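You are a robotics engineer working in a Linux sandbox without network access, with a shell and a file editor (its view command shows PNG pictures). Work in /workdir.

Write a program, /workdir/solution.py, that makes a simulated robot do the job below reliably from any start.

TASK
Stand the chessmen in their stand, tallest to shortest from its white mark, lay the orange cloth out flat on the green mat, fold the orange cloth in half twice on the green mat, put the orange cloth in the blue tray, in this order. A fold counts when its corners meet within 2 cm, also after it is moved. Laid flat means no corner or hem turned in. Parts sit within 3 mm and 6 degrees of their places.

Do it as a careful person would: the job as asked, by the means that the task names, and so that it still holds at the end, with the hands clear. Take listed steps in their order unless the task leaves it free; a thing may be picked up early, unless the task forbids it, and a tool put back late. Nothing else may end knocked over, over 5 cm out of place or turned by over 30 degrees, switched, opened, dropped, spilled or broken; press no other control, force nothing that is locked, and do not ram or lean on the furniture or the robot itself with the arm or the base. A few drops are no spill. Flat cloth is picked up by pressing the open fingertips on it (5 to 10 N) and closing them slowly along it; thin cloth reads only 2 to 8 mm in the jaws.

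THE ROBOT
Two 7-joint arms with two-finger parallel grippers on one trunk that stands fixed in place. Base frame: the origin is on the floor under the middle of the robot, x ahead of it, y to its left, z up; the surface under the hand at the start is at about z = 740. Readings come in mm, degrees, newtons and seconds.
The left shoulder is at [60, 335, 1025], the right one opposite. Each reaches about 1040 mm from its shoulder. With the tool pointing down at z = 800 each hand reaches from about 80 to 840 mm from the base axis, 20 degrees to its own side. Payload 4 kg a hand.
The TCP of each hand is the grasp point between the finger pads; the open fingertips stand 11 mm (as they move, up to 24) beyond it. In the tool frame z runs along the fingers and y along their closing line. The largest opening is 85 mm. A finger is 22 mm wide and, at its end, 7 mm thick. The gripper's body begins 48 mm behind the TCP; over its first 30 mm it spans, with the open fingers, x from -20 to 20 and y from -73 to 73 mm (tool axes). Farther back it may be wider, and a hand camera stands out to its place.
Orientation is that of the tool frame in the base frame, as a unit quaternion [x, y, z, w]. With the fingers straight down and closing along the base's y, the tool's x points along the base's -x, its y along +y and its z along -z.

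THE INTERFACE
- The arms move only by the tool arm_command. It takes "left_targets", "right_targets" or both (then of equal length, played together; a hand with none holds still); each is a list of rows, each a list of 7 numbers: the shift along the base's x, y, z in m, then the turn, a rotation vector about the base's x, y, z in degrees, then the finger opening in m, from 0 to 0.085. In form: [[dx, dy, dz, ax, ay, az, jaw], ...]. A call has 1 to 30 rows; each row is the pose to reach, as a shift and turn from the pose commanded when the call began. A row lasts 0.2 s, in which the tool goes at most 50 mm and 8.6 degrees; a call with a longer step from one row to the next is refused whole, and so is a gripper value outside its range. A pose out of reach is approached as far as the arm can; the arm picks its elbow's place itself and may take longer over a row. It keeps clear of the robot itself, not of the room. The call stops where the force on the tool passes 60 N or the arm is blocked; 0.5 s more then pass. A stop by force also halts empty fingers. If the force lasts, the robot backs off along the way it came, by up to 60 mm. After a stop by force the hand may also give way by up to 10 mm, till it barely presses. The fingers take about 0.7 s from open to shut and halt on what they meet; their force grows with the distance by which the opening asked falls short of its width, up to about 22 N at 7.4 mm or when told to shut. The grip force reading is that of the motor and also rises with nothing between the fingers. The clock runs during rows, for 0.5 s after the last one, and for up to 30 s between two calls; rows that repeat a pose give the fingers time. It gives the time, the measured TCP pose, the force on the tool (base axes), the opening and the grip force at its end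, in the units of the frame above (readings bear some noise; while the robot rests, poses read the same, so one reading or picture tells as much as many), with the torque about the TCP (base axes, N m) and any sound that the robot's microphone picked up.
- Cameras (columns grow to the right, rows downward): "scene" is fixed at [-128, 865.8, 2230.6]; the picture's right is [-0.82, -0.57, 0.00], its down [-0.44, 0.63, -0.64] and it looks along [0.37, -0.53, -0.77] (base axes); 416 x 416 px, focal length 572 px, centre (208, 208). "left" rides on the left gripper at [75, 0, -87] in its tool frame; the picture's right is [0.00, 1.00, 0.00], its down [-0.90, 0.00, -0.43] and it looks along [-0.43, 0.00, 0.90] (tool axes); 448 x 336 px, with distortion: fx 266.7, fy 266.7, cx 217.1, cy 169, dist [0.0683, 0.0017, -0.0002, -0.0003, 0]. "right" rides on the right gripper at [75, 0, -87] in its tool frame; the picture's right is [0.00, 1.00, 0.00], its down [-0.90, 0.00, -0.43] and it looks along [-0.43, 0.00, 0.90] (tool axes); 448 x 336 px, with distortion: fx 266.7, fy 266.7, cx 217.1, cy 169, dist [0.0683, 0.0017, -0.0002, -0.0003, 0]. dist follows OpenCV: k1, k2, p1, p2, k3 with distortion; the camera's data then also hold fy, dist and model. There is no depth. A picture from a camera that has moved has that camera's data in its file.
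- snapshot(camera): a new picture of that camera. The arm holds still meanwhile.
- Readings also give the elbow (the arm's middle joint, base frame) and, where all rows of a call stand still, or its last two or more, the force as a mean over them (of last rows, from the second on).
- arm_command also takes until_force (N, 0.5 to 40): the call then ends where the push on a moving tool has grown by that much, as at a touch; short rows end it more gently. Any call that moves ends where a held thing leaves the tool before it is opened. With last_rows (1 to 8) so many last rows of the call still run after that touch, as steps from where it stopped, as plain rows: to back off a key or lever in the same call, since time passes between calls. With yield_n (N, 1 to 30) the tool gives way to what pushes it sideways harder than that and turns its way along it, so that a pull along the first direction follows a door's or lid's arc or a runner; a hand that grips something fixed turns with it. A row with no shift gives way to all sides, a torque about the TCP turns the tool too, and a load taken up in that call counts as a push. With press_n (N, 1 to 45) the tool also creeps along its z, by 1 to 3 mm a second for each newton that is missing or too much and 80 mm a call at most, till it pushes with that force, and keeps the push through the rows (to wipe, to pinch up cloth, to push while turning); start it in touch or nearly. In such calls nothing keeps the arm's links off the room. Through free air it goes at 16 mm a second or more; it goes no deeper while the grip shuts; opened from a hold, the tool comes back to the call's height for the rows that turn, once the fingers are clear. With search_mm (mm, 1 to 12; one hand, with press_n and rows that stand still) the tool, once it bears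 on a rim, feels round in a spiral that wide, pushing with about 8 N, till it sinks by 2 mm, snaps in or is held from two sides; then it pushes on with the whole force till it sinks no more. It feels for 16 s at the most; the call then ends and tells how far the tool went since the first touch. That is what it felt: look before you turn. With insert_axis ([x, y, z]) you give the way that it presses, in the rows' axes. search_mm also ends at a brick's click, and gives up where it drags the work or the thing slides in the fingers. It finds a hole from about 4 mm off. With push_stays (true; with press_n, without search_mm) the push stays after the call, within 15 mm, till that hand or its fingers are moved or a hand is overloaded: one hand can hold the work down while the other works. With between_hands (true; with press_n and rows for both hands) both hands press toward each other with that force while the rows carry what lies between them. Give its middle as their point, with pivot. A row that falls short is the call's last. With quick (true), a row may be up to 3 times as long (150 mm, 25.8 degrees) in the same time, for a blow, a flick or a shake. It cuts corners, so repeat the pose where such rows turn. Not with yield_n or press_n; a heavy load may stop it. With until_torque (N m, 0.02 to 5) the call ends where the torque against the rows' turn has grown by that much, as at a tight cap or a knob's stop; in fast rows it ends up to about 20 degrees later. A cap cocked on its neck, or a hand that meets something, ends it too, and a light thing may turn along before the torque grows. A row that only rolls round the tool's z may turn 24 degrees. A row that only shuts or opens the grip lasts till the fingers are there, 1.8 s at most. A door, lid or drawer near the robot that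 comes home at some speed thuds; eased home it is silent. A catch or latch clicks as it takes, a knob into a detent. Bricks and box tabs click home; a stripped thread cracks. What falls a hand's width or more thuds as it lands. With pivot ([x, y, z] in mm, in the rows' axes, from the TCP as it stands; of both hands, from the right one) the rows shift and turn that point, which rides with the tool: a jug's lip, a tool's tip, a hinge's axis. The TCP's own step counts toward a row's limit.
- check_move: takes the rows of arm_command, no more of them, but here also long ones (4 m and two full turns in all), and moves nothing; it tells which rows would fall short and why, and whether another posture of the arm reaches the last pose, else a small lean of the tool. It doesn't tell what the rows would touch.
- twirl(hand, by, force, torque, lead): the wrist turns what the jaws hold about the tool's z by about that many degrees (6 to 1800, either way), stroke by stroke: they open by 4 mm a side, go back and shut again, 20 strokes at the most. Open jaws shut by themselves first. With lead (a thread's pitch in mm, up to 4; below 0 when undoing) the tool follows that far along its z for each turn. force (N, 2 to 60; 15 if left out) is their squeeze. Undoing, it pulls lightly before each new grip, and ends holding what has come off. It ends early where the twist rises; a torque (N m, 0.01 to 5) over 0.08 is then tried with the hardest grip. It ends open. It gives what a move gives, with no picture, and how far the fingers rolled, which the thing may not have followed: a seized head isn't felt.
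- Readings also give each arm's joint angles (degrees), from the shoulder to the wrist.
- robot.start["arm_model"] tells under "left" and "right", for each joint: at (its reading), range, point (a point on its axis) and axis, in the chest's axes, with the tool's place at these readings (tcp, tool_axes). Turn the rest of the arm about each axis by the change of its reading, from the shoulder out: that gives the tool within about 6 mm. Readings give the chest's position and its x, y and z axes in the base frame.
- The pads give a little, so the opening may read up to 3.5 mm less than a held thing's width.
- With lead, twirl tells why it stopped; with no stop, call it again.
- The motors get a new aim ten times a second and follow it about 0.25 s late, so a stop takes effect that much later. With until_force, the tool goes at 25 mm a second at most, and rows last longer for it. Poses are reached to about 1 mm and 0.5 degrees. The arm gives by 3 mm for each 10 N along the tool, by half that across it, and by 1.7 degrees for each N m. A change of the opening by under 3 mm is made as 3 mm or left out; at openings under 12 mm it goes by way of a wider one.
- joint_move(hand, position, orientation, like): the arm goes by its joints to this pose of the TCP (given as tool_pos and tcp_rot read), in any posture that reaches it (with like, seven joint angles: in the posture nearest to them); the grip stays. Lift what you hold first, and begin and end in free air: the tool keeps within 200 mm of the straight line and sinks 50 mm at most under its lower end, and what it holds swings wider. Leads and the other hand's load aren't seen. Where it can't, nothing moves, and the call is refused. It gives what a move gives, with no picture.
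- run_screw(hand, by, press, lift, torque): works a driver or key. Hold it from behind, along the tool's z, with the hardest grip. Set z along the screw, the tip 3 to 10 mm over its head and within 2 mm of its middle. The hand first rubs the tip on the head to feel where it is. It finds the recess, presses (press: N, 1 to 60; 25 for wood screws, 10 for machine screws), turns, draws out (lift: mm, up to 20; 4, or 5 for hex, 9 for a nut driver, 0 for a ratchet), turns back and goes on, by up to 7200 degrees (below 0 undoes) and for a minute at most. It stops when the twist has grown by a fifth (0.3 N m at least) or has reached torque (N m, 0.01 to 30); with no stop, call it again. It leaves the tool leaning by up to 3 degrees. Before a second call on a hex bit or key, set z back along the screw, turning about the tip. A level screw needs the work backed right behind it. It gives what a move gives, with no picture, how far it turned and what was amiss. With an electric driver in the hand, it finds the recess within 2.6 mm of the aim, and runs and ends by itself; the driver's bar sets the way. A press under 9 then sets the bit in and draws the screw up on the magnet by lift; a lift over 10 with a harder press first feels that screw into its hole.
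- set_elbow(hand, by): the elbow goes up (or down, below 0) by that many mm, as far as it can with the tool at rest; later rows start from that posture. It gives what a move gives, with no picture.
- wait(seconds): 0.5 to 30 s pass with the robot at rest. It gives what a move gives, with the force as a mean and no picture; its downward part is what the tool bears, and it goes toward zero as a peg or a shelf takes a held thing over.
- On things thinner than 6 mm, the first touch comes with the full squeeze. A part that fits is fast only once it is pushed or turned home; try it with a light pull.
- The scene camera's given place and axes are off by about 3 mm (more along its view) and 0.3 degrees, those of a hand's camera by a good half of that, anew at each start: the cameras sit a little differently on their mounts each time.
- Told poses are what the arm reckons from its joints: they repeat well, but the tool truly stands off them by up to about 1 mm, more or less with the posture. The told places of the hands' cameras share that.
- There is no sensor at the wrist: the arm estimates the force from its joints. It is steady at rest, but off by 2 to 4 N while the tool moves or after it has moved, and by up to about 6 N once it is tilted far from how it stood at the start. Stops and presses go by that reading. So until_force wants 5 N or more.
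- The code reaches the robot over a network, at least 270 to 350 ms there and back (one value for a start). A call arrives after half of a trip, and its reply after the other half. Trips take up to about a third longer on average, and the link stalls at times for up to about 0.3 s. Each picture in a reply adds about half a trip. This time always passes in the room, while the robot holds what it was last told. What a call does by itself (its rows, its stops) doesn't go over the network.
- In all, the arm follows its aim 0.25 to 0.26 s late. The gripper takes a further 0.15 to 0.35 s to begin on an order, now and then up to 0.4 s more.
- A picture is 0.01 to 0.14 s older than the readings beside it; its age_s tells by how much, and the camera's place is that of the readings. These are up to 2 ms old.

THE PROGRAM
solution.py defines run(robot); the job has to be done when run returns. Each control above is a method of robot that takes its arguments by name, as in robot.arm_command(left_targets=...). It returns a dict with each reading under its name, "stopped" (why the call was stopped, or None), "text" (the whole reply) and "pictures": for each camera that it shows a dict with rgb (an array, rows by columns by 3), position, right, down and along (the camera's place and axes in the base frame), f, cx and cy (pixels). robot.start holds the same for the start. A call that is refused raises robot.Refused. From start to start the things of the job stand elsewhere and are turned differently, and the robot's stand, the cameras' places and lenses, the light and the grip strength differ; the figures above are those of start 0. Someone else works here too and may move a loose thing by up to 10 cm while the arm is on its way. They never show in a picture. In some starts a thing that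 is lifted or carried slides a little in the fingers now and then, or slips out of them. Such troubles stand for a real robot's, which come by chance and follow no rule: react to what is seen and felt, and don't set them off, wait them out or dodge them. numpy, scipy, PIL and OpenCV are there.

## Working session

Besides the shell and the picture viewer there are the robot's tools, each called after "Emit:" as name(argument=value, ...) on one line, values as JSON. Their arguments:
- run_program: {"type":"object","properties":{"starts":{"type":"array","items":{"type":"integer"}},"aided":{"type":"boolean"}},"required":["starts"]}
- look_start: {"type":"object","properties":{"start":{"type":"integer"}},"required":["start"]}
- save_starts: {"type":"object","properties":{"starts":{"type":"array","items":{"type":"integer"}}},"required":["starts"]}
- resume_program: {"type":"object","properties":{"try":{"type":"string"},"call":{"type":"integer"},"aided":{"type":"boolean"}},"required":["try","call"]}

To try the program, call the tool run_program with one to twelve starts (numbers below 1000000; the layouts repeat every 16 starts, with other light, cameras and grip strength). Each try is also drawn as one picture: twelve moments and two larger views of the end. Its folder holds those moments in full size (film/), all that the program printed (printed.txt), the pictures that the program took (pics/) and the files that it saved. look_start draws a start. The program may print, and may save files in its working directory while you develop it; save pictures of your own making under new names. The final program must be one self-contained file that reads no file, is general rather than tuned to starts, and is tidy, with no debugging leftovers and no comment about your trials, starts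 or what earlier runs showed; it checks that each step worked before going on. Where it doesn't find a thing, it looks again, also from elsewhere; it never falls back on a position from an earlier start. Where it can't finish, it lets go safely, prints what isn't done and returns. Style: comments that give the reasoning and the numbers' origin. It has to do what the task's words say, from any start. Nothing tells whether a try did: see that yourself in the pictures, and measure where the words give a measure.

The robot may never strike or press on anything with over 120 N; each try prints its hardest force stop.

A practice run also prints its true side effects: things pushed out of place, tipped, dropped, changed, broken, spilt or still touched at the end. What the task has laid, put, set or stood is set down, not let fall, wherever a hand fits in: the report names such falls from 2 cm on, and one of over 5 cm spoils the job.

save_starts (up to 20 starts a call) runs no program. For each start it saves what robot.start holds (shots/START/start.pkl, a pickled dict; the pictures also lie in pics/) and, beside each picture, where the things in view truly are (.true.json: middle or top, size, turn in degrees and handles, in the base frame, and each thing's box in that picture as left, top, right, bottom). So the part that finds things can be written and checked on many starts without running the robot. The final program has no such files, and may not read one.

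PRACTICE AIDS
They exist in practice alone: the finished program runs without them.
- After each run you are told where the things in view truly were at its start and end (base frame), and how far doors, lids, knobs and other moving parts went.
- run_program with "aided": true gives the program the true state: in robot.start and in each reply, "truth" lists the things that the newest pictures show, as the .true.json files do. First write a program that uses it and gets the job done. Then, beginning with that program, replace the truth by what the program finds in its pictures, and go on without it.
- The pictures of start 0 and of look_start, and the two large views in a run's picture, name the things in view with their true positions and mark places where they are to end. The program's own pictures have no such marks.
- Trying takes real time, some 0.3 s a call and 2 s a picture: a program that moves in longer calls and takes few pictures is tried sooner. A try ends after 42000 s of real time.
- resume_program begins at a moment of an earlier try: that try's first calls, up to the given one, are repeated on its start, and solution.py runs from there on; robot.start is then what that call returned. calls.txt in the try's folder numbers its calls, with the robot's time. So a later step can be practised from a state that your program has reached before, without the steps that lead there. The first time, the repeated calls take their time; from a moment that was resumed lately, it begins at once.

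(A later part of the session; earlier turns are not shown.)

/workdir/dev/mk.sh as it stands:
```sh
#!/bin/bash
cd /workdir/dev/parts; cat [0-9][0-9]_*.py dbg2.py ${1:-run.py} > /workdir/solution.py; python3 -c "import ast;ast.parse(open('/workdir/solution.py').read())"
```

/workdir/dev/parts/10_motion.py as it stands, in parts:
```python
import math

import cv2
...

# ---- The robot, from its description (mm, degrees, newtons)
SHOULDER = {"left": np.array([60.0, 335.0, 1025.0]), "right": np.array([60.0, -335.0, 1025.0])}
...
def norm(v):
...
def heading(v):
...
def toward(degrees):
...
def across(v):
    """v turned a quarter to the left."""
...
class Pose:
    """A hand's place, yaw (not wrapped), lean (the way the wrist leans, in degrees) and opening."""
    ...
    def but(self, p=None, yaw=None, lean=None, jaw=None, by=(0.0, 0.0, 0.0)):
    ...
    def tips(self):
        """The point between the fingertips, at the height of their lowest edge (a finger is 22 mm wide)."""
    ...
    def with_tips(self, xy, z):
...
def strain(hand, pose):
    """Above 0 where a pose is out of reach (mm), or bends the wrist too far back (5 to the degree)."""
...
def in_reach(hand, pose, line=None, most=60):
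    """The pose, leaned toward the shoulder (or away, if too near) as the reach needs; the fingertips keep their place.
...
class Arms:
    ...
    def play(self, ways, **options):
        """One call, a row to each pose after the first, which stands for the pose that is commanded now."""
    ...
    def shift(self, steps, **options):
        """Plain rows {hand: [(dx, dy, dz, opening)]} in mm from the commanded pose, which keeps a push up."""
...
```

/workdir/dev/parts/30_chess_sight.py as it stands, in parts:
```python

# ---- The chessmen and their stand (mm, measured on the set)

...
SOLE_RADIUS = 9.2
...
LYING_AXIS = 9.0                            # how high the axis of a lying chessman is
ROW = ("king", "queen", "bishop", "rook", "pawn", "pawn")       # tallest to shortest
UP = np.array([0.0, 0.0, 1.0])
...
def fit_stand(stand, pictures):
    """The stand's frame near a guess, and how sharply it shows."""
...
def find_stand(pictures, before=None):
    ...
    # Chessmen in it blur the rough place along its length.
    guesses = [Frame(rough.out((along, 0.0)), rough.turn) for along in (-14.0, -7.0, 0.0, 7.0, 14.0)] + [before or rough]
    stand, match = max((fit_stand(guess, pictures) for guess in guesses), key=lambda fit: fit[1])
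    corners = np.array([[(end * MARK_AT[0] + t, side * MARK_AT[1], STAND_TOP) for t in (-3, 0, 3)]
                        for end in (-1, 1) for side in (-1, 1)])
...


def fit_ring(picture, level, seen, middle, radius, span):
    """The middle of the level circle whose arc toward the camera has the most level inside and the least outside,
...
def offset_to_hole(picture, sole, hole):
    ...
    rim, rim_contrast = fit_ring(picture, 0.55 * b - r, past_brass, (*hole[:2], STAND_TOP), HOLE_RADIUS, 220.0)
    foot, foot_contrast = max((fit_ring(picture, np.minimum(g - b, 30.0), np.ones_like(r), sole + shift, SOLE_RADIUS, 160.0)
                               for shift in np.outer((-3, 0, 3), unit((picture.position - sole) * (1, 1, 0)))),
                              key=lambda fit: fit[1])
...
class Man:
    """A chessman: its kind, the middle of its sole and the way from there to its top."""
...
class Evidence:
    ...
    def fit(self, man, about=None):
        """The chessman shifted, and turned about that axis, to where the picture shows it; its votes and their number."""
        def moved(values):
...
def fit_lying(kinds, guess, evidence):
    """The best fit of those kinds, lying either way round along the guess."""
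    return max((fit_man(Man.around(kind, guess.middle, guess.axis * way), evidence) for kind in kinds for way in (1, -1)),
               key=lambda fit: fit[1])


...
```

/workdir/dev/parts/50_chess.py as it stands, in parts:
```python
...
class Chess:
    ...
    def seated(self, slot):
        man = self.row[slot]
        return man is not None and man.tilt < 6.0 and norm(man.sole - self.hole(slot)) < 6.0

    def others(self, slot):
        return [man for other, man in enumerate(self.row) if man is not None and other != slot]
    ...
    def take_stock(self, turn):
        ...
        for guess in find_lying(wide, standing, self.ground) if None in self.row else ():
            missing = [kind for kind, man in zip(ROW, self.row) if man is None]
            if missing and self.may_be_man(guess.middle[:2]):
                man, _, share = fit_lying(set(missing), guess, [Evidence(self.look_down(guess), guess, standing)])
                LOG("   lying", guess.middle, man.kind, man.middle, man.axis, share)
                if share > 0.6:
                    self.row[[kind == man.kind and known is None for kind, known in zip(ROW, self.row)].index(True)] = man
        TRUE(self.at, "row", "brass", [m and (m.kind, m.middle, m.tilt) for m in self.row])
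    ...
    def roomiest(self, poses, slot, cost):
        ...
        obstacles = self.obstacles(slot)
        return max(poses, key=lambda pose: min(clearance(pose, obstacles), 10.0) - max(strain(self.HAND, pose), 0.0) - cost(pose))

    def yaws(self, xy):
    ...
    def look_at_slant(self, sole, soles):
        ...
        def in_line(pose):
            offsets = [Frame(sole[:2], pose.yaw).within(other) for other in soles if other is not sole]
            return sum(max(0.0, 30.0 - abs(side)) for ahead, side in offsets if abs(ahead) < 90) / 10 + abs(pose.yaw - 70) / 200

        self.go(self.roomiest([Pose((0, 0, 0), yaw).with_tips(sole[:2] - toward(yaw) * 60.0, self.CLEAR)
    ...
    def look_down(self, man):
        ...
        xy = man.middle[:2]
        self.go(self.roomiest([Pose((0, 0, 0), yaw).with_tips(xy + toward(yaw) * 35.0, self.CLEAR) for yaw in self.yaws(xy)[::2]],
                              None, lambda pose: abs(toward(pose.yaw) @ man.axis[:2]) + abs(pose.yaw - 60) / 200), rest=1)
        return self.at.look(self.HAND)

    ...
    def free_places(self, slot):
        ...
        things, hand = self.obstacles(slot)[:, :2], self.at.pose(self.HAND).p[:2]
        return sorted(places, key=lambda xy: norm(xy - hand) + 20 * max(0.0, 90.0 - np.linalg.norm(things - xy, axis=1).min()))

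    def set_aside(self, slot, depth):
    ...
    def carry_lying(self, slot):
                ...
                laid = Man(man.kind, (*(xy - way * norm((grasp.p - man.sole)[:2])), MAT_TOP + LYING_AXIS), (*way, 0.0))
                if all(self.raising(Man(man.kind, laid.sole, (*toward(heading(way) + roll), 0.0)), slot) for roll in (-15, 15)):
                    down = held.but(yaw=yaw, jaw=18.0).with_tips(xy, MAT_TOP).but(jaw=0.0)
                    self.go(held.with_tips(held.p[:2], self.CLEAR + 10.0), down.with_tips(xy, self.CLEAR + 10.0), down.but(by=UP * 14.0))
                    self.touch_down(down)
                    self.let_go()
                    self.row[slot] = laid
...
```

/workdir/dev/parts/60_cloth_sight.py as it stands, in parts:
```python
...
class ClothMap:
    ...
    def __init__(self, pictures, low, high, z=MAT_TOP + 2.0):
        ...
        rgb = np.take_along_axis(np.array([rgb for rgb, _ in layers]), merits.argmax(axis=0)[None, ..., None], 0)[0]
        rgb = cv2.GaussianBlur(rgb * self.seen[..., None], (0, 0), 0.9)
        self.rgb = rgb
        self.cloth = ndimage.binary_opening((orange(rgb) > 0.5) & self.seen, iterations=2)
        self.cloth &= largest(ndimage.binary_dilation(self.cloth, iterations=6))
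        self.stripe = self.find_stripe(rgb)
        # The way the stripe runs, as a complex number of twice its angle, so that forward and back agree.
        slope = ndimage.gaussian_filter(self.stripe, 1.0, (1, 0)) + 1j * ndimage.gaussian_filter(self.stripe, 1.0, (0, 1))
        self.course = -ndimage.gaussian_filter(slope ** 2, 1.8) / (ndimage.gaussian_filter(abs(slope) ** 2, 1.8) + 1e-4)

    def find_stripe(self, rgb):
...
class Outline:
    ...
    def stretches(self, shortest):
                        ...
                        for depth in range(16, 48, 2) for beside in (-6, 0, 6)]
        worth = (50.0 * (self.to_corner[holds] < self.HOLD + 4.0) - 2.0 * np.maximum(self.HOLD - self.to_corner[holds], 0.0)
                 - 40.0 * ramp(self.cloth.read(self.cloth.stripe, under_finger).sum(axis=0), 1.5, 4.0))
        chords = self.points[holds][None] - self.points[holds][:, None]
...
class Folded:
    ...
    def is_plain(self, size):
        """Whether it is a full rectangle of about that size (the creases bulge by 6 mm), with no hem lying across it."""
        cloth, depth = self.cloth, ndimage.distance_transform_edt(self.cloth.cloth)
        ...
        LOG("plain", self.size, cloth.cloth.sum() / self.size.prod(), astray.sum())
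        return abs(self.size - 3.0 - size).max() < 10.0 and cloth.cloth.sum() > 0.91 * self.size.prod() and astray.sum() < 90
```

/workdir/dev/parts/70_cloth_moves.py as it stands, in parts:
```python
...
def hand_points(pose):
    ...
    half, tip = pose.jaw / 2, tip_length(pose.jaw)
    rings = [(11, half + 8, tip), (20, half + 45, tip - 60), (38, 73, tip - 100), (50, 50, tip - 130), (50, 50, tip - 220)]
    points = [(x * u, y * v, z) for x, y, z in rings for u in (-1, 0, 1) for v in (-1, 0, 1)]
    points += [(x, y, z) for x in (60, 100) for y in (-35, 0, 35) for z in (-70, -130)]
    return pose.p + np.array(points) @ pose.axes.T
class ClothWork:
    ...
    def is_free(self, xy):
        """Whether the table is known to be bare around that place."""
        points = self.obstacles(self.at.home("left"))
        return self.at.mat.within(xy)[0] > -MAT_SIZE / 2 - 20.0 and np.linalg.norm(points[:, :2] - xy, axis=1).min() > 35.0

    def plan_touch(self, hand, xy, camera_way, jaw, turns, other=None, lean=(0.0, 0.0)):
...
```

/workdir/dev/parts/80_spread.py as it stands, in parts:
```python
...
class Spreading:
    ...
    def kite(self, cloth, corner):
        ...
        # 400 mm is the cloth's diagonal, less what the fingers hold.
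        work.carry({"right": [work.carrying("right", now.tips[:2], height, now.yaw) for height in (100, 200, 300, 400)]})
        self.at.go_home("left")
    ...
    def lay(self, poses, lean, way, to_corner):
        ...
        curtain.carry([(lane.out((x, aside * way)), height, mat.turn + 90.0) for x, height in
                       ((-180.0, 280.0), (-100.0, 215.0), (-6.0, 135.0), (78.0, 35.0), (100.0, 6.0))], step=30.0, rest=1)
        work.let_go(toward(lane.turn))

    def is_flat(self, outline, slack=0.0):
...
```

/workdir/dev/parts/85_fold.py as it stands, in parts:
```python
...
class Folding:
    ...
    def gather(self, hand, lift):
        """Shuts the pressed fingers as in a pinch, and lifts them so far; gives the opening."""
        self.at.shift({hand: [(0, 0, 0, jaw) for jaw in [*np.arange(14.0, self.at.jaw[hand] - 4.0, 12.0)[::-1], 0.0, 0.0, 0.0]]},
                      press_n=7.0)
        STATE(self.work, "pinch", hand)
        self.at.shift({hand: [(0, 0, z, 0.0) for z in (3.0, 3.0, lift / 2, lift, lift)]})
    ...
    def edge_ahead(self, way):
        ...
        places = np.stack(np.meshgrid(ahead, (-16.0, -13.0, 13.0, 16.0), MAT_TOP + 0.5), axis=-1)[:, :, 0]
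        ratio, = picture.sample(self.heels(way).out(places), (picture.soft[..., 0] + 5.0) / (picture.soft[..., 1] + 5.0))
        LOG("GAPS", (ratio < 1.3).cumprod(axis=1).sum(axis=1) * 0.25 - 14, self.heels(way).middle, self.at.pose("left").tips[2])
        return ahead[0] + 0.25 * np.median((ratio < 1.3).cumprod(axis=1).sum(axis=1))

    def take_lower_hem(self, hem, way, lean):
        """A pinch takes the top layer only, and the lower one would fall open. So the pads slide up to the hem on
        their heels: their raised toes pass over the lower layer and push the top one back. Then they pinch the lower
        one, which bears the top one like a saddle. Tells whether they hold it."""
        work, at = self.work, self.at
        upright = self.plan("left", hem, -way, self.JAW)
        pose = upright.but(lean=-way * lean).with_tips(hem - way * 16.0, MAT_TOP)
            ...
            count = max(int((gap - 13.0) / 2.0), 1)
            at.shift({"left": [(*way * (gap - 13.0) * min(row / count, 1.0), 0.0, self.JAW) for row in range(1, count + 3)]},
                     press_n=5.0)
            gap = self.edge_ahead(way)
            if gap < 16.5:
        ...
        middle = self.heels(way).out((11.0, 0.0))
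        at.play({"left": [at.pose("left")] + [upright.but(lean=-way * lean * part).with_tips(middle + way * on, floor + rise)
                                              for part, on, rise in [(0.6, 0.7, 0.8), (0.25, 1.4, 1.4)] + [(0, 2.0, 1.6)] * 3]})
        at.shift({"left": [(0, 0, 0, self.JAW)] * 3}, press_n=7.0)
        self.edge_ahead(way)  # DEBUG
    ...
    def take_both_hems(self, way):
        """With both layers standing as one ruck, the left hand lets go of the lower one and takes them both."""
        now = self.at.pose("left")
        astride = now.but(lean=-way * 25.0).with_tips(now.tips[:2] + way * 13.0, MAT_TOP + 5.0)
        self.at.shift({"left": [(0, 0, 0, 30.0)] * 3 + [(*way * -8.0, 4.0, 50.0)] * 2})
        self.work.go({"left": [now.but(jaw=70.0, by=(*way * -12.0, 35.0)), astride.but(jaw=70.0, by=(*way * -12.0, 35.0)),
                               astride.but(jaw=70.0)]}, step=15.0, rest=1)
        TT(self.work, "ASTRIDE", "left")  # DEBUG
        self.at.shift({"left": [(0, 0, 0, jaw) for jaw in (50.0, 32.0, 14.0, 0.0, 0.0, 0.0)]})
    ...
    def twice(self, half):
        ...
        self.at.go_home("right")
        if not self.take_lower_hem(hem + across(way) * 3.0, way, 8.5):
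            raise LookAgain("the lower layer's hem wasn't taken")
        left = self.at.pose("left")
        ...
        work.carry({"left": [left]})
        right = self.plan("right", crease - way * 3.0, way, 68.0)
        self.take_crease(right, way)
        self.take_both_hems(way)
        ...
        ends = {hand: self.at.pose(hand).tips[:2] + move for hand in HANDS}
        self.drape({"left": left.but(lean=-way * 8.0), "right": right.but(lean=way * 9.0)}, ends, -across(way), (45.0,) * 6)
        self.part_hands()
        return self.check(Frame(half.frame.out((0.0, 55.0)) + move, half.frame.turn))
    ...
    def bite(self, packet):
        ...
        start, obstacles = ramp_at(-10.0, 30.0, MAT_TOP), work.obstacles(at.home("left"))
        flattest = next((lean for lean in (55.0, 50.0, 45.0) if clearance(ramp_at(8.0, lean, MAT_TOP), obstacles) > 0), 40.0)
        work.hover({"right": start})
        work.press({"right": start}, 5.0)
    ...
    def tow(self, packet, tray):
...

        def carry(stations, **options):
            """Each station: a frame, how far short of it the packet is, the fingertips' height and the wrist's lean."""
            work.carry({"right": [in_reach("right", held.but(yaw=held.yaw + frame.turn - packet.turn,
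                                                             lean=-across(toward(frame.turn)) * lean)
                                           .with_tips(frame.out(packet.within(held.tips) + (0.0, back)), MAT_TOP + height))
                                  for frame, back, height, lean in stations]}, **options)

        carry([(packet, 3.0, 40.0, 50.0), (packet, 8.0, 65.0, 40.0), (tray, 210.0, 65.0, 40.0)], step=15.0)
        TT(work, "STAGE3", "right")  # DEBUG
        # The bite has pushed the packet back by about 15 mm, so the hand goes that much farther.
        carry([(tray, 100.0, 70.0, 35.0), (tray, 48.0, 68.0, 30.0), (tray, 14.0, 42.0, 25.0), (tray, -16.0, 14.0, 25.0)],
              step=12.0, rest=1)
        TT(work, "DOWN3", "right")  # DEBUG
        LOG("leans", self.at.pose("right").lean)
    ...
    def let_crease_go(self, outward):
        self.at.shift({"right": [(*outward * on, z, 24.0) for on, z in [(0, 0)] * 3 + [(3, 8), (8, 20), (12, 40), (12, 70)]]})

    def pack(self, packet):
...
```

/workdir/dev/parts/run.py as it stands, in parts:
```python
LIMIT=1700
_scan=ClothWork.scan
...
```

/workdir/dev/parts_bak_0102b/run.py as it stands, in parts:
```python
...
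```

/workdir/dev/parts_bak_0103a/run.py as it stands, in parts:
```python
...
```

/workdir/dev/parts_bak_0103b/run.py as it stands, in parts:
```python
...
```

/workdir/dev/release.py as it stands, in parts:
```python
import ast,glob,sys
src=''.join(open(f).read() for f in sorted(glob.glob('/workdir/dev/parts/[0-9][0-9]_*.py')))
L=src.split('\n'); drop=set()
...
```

```bash
cd /workdir && python3 - <<'E'
def sub(f,a,b):
    p='dev/parts/'+f; s=open(p).read(); assert s.count(a)==1,(f,a,s.count(a)); open(p,'w').write(s.replace(a,b))
sub('10_motion.py','import math\n','''"""Stands the chessmen in their stand, lays the cloth out on the mat, folds it twice and puts it in the tray.

Everything is found in the hand cameras' pictures, and each step ends with a look at what it did.
Lengths are in mm, angles in degrees and forces in newtons. The sizes of the things were measured on them.
"""
import math
''')
sub('10_motion.py',"# ---- The robot, from its description (mm, degrees, newtons)","# ---- The robot, from its description")
f='30_chess_sight.py'
sub(f,"# ---- The chessmen and their stand (mm, measured on the set)","# ---- The chessmen and their stand")
sub(f,'''    guesses = [Frame(rough.out((along, 0.0)), rough.turn) for along in (-14.0, -7.0, 0.0, 7.0, 14.0)] + [before or rough]
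    stand, match = max((fit_stand(guess, pictures) for guess in guesses), key=lambda fit: fit[1])
''','''    guesses = [Frame(rough.out((along, 0.0)), rough.turn) for along in (-14.0, -7.0, 0.0, 7.0, 14.0)]
    stand, match = max((fit_stand(guess, pictures) for guess in [*guesses, before or rough]), key=lambda fit: fit[1])
''')
sub(f,'''    foot, foot_contrast = max((fit_ring(picture, np.minimum(g - b, 30.0), np.ones_like(r), sole + shift, SOLE_RADIUS, 160.0)
''','''    yellow = np.minimum(g - b, 30.0)
    foot, foot_contrast = max((fit_ring(picture, yellow, np.ones_like(r), sole + shift, SOLE_RADIUS, 160.0)
''')
sub(f,'''"""The chessman shifted, and turned about that axis, to where the picture shows it; its votes and their number."""''','''"""The chessman shifted, and turned about that axis, to where the picture shows it; then its count."""''')
sub(f,'''    return max((fit_man(Man.around(kind, guess.middle, guess.axis * way), evidence) for kind in kinds for way in (1, -1)),
               key=lambda fit: fit[1])
''','''    men = [Man.around(kind, guess.middle, guess.axis * way) for kind in kinds for way in (1, -1)]
    return max((fit_man(man, evidence) for man in men), key=lambda fit: fit[1])
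''')
f='50_chess.py'
sub(f,'''            missing = [kind for kind, man in zip(ROW, self.row) if man is None]
''','''            missing = {ROW[slot]: slot for slot in reversed(range(len(ROW))) if self.row[slot] is None}
''')
sub(f,"fit_lying(set(missing), guess,","fit_lying(missing, guess,")
sub(f,'''self.row[[kind == man.kind and known is None for kind, known in zip(ROW, self.row)].index(True)] = man''','''self.row[missing[man.kind]] = man''')
sub(f,'''        return max(poses, key=lambda pose: min(clearance(pose, obstacles), 10.0) - max(strain(self.HAND, pose), 0.0) - cost(pose))
''','''        return max(poses, key=lambda pose: (min(clearance(pose, obstacles), 10.0) - max(strain(self.HAND, pose), 0.0)
                                            - cost(pose)))
''')
sub(f,'''            return sum(max(0.0, 30.0 - abs(side)) for ahead, side in offsets if abs(ahead) < 90) / 10 + abs(pose.yaw - 70) / 200
''','''            overlap = sum(max(0.0, 30.0 - abs(side)) for ahead, side in offsets if abs(ahead) < 90)
            return overlap / 10 + abs(pose.yaw - 70) / 200
''')
sub(f,'''        self.go(self.roomiest([Pose((0, 0, 0), yaw).with_tips(xy + toward(yaw) * 35.0, self.CLEAR) for yaw in self.yaws(xy)[::2]],
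                              None, lambda pose: abs(toward(pose.yaw) @ man.axis[:2]) + abs(pose.yaw - 60) / 200), rest=1)
''','''        poses = [Pose((0, 0, 0), yaw).with_tips(xy + toward(yaw) * 35.0, self.CLEAR) for yaw in self.yaws(xy)[::2]]
        pose = self.roomiest(poses, None, lambda pose: abs(toward(pose.yaw) @ man.axis[:2]) + abs(pose.yaw - 60) / 200)
        self.go(pose, rest=1)
''')
sub(f,'''        return sorted(places, key=lambda xy: norm(xy - hand) + 20 * max(0.0, 90.0 - np.linalg.norm(things - xy, axis=1).min()))
''','''        crowding = np.maximum(90.0 - np.linalg.norm(places[:, None] - things, axis=-1).min(axis=1), 0.0)
        return places[np.argsort(np.linalg.norm(places - hand, axis=1) + 20.0 * crowding)]
''')
sub(f,'''        man = self.row[slot]
        grasps = [Pose((0, 0, 0), yaw + askew, jaw=self.JAW).with_tips(man.at(along)[:2], man.middle[2] - LYING_AXIS + 3.0)
''','''        man = self.row[slot]
        ground = man.middle[2] - LYING_AXIS
        grasps = [Pose((0, 0, 0), yaw + askew, jaw=self.JAW).with_tips(man.at(along)[:2], ground + 3.0)
''')
sub(f,'''                if all(self.raising(Man(man.kind, laid.sole, (*toward(heading(way) + roll), 0.0)), slot) for roll in (-15, 15)):
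''','''                rolled = [Man(man.kind, laid.sole, (*toward(heading(way) + roll), 0.0)) for roll in (-15, 15)]
                if all(self.raising(other, slot) for other in rolled):
''')
sub(f,'''                    self.go(held.with_tips(held.p[:2], self.CLEAR + 10.0), down.with_tips(xy, self.CLEAR + 10.0), down.but(by=UP * 14.0))
''','''                    self.go(held.with_tips(held.p[:2], self.CLEAR + 10.0), down.with_tips(xy, self.CLEAR + 10.0),
                            down.but(by=UP * 14.0))
''')
f='60_cloth_sight.py'
sub(f,'''        slope = ndimage.gaussian_filter(self.stripe, 1.0, (1, 0)) + 1j * ndimage.gaussian_filter(self.stripe, 1.0, (0, 1))
        self.course = -ndimage.gaussian_filter(slope ** 2, 1.8) / (ndimage.gaussian_filter(abs(slope) ** 2, 1.8) + 1e-4)
''','''        blur = ndimage.gaussian_filter
        slope = blur(self.stripe, 1.0, (1, 0)) + 1j * blur(self.stripe, 1.0, (0, 1))
        self.course = -blur(slope ** 2, 1.8) / (blur(abs(slope) ** 2, 1.8) + 1e-4)
''')
sub(f,'''        rgb = cv2.GaussianBlur(rgb * self.seen[..., None], (0, 0), 0.9)
        self.rgb = rgb
        self.cloth = ndimage.binary_opening((orange(rgb) > 0.5) & self.seen, iterations=2)
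''','''        self.rgb = cv2.GaussianBlur(rgb * self.seen[..., None], (0, 0), 0.9)
        self.cloth = ndimage.binary_opening((orange(self.rgb) > 0.5) & self.seen, iterations=2)
''')
sub(f,"self.stripe = self.find_stripe(rgb)","self.stripe = self.find_stripe(self.rgb)")
sub(f,'''        worth = (50.0 * (self.to_corner[holds] < self.HOLD + 4.0) - 2.0 * np.maximum(self.HOLD - self.to_corner[holds], 0.0)
''','''        too_near = self.HOLD - self.to_corner[holds]
        worth = (50.0 * (too_near > -4.0) - 2.0 * np.maximum(too_near, 0.0)
''')
sub(f,'''"""Whether it is a full rectangle of about that size (the creases bulge by 6 mm), with no hem lying across it."""''','''"""Whether it is a full rectangle of about that size (creases bulge by 6 mm), with no hem lying across it."""''')
sub(f,'''        return abs(self.size - 3.0 - size).max() < 10.0 and cloth.cloth.sum() > 0.91 * self.size.prod() and astray.sum() < 90
''','''        full = cloth.cloth.sum() > 0.91 * self.size.prod()
        return abs(self.size - 3.0 - size).max() < 10.0 and full and astray.sum() < 90
''')
f='70_cloth_moves.py'
sub(f,'''    rings = [(11, half + 8, tip), (20, half + 45, tip - 60), (38, 73, tip - 100), (50, 50, tip - 130), (50, 50, tip - 220)]
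    points = [(x * u, y * v, z) for x, y, z in rings for u in (-1, 0, 1) for v in (-1, 0, 1)]
''','''    rings = [(11, half + 8, 0), (20, half + 45, 60), (38, 73, 100), (50, 50, 130), (50, 50, 220)]
    points = [(x * u, y * v, tip - back) for x, y, back in rings for u in (-1, 0, 1) for v in (-1, 0, 1)]
''')
sub(f,'''        points = self.obstacles(self.at.home("left"))
        return self.at.mat.within(xy)[0] > -MAT_SIZE / 2 - 20.0 and np.linalg.norm(points[:, :2] - xy, axis=1).min() > 35.0
''','''        nearest = np.linalg.norm(self.obstacles(self.at.home("left"))[:, :2] - xy, axis=1).min()
        return self.at.mat.within(xy)[0] > -MAT_SIZE / 2 - 20.0 and nearest > 35.0
''')
f='80_spread.py'
sub(f,'''[work.carrying("right", now.tips[:2], height, now.yaw) for height in (100, 200, 300, 400)]''','''[work.carrying("right", now.tips[:2], z, now.yaw) for z in (100, 200, 300, 400)]''')
sub(f,'''                       ((-180.0, 280.0), (-100.0, 215.0), (-6.0, 135.0), (78.0, 35.0), (100.0, 6.0))], step=30.0, rest=1)
''','''                       ((-180.0, 280.0), (-100.0, 215.0), (-6.0, 135.0), (78.0, 35.0), (100.0, 6.0))],
                      step=30.0, rest=1)
''')
f='85_fold.py'
sub(f,'''        self.at.shift({hand: [(0, 0, 0, jaw) for jaw in [*np.arange(14.0, self.at.jaw[hand] - 4.0, 12.0)[::-1], 0.0, 0.0, 0.0]]},
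                      press_n=7.0)
''','''        jaws = [*np.arange(14.0, self.at.jaw[hand] - 4.0, 12.0)[::-1], 0.0, 0.0, 0.0]
        self.at.shift({hand: [(0, 0, 0, jaw) for jaw in jaws]}, press_n=7.0)
''')
sub(f,'''        ratio, = picture.sample(self.heels(way).out(places), (picture.soft[..., 0] + 5.0) / (picture.soft[..., 1] + 5.0))
''','''        r, g, _ = np.moveaxis(picture.soft, -1, 0)
        ratio, = picture.sample(self.heels(way).out(places), (r + 5.0) / (g + 5.0))
''')
sub(f,'''            at.shift({"left": [(*way * (gap - 13.0) * min(row / count, 1.0), 0.0, self.JAW) for row in range(1, count + 3)]},
                     press_n=5.0)
''','''            parts = np.minimum(np.arange(1, count + 3) / count, 1.0)
            at.shift({"left": [(*way * (gap - 13.0) * part, 0.0, self.JAW) for part in parts]}, press_n=5.0)
''')
sub(f,'''        at.play({"left": [at.pose("left")] + [upright.but(lean=-way * lean * part).with_tips(middle + way * on, floor + rise)
                                              for part, on, rise in [(0.6, 0.7, 0.8), (0.25, 1.4, 1.4)] + [(0, 2.0, 1.6)] * 3]})
''','''        rocking = [upright.but(lean=-way * lean * part).with_tips(middle + way * on, floor + rise)
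                   for part, on, rise in [(0.6, 0.7, 0.8), (0.25, 1.4, 1.4)] + [(0.0, 2.0, 1.6)] * 3]
        at.play({"left": [at.pose("left"), *rocking]})
''')
sub(f,'''        self.work.go({"left": [now.but(jaw=70.0, by=(*way * -12.0, 35.0)), astride.but(jaw=70.0, by=(*way * -12.0, 35.0)),
                               astride.but(jaw=70.0)]}, step=15.0, rest=1)
''','''        off = (*way * -12.0, 35.0)
        self.work.go({"left": [now.but(jaw=70.0, by=off), astride.but(jaw=70.0, by=off), astride.but(jaw=70.0)]},
                     step=15.0, rest=1)
''')
sub(f,'''        self.drape({"left": left.but(lean=-way * 8.0), "right": right.but(lean=way * 9.0)}, ends, -across(way), (45.0,) * 6)
''','''        # Tipped forward, the hands have more room between them, and need less of their sideways lean.
        poses = {"left": left.but(lean=-way * 8.0), "right": right.but(lean=way * 9.0)}
        self.drape(poses, ends, -across(way), (45.0,) * 6)
''')
sub(f,'''        flattest = next((lean for lean in (55.0, 50.0, 45.0) if clearance(ramp_at(8.0, lean, MAT_TOP), obstacles) > 0), 40.0)
''','''        # At 55 degrees the gripper's body is just clear of the mat, but it may need more over the tray's rim.
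        flattest = max((lean for lean in (45.0, 50.0, 55.0) if clearance(ramp_at(8.0, lean, MAT_TOP), obstacles) > 0),
                       default=40.0)
''')
sub(f,'''        def carry(stations, **options):
            """Each station: a frame, how far short of it the packet is, the fingertips' height and the wrist's lean."""
            work.carry({"right": [in_reach("right", held.but(yaw=held.yaw + frame.turn - packet.turn,
                                                             lean=-across(toward(frame.turn)) * lean)
                                           .with_tips(frame.out(packet.within(held.tips) + (0.0, back)), MAT_TOP + height))
                                  for frame, back, height, lean in stations]}, **options)

        carry([(packet, 3.0, 40.0, 50.0), (packet, 8.0, 65.0, 40.0), (tray, 210.0, 65.0, 40.0)], step=15.0)
''','''        def towing(frame, short, height, lean):
            """The hand with the packet so far short of that frame, and its crease so high."""
            pose = held.but(yaw=held.yaw + frame.turn - packet.turn, lean=-across(toward(frame.turn)) * lean)
            return in_reach("right", pose.with_tips(frame.out(packet.within(held.tips) + (0, short)), MAT_TOP + height))

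        work.carry({"right": [towing(packet, 3.0, 40.0, 50.0), towing(packet, 8.0, 65.0, 40.0),
                              towing(tray, 210.0, 65.0, 40.0)]}, step=15.0)
''')
sub(f,'''        carry([(tray, 100.0, 70.0, 35.0), (tray, 48.0, 68.0, 30.0), (tray, 14.0, 42.0, 25.0), (tray, -16.0, 14.0, 25.0)],
              step=12.0, rest=1)
''','''        work.carry({"right": [towing(tray, 100.0, 70.0, 35.0), towing(tray, 48.0, 68.0, 30.0),
                              towing(tray, 14.0, 42.0, 25.0), towing(tray, -16.0, 14.0, 25.0)]}, step=12.0, rest=1)
''')
sub(f,'''        self.at.shift({"right": [(*outward * on, z, 24.0) for on, z in [(0, 0)] * 3 + [(3, 8), (8, 20), (12, 40), (12, 70)]]})
''','''        """The crease drops off the lower finger as that rises and draws back."""
        steps = [(0, 0)] * 3 + [(3, 8), (8, 20), (12, 40), (12, 70)]
        self.at.shift({"right": [(*outward * on, z, 24.0) for on, z in steps]})
''')
sub(f,'''    def take_lower_hem(self, hem, way, lean):
        """A pinch takes the top layer only, and the lower one would fall open. So the pads slide up to the hem on
        their heels: their raised toes pass over the lower layer and push the top one back. Then they pinch the lower
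        one, which bears the top one like a saddle. Tells whether they hold it."""
        work, at = self.work, self.at
''','''    def take_lower_hem(self, hem, way):
        """A pinch takes the top layer only, and the lower one would fall open. So the pads slide up to the hem on
        their heels: their raised toes pass over the lower layer and push the top one back. Then they pinch the lower
        one, which bears the top one like a saddle. Tells whether they hold it."""
        work, at = self.work, self.at
        lean = 8.5                          # raises the toes by 3.3 mm: more than one layer, less than two
''')
sub(f,'''        if not self.take_lower_hem(hem + across(way) * 3.0, way, 8.5):
''','''        # The left half ends on top and goes round the other, for which the hold is 3 mm off the middle.
        if not self.take_lower_hem(hem + across(way) * 3.0, way):
''')
sub(f,'''        right = self.plan("right", crease - way * 3.0, way, 68.0)
''','''        # Wide jaws gather a ruck high enough to draw the lower layer up with the top one.
        right = self.plan("right", crease - way * 3.0, way, 68.0)
''')
sub(f,'''        """With both layers standing as one ruck, the left hand lets go of the lower one and takes them both."""
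''','''        """With both layers standing as one ruck, the left hand lets go of the lower one and takes them both:
        else the top one would slide off its saddle. The ruck is 25 mm high, so the fingers step over it."""
''')
E
python3 dev/release.py; python3 dev/undef.py u; grep -n -i "debug\|trial\|start " solution.py | head -20
```

```text
2135 lines
361:    """The values near start with the best score, and that score: steps along each, halved when none helps."""
1571:        start = pose.but(by=(*unit(shift) * -sweep, 0.0))
1715:        work.carry({"right": [work.carrying("right", start + (end - start) * part, 360.0 - 325.0 * part, yaw)
```

```bash
cd /workdir && sed -i 's/^LIMIT=1700/LIMIT=2400/' dev/parts/run.py && bash dev/mk.sh run.py && python3 dev/undef.py
```

```text
(no output)
```

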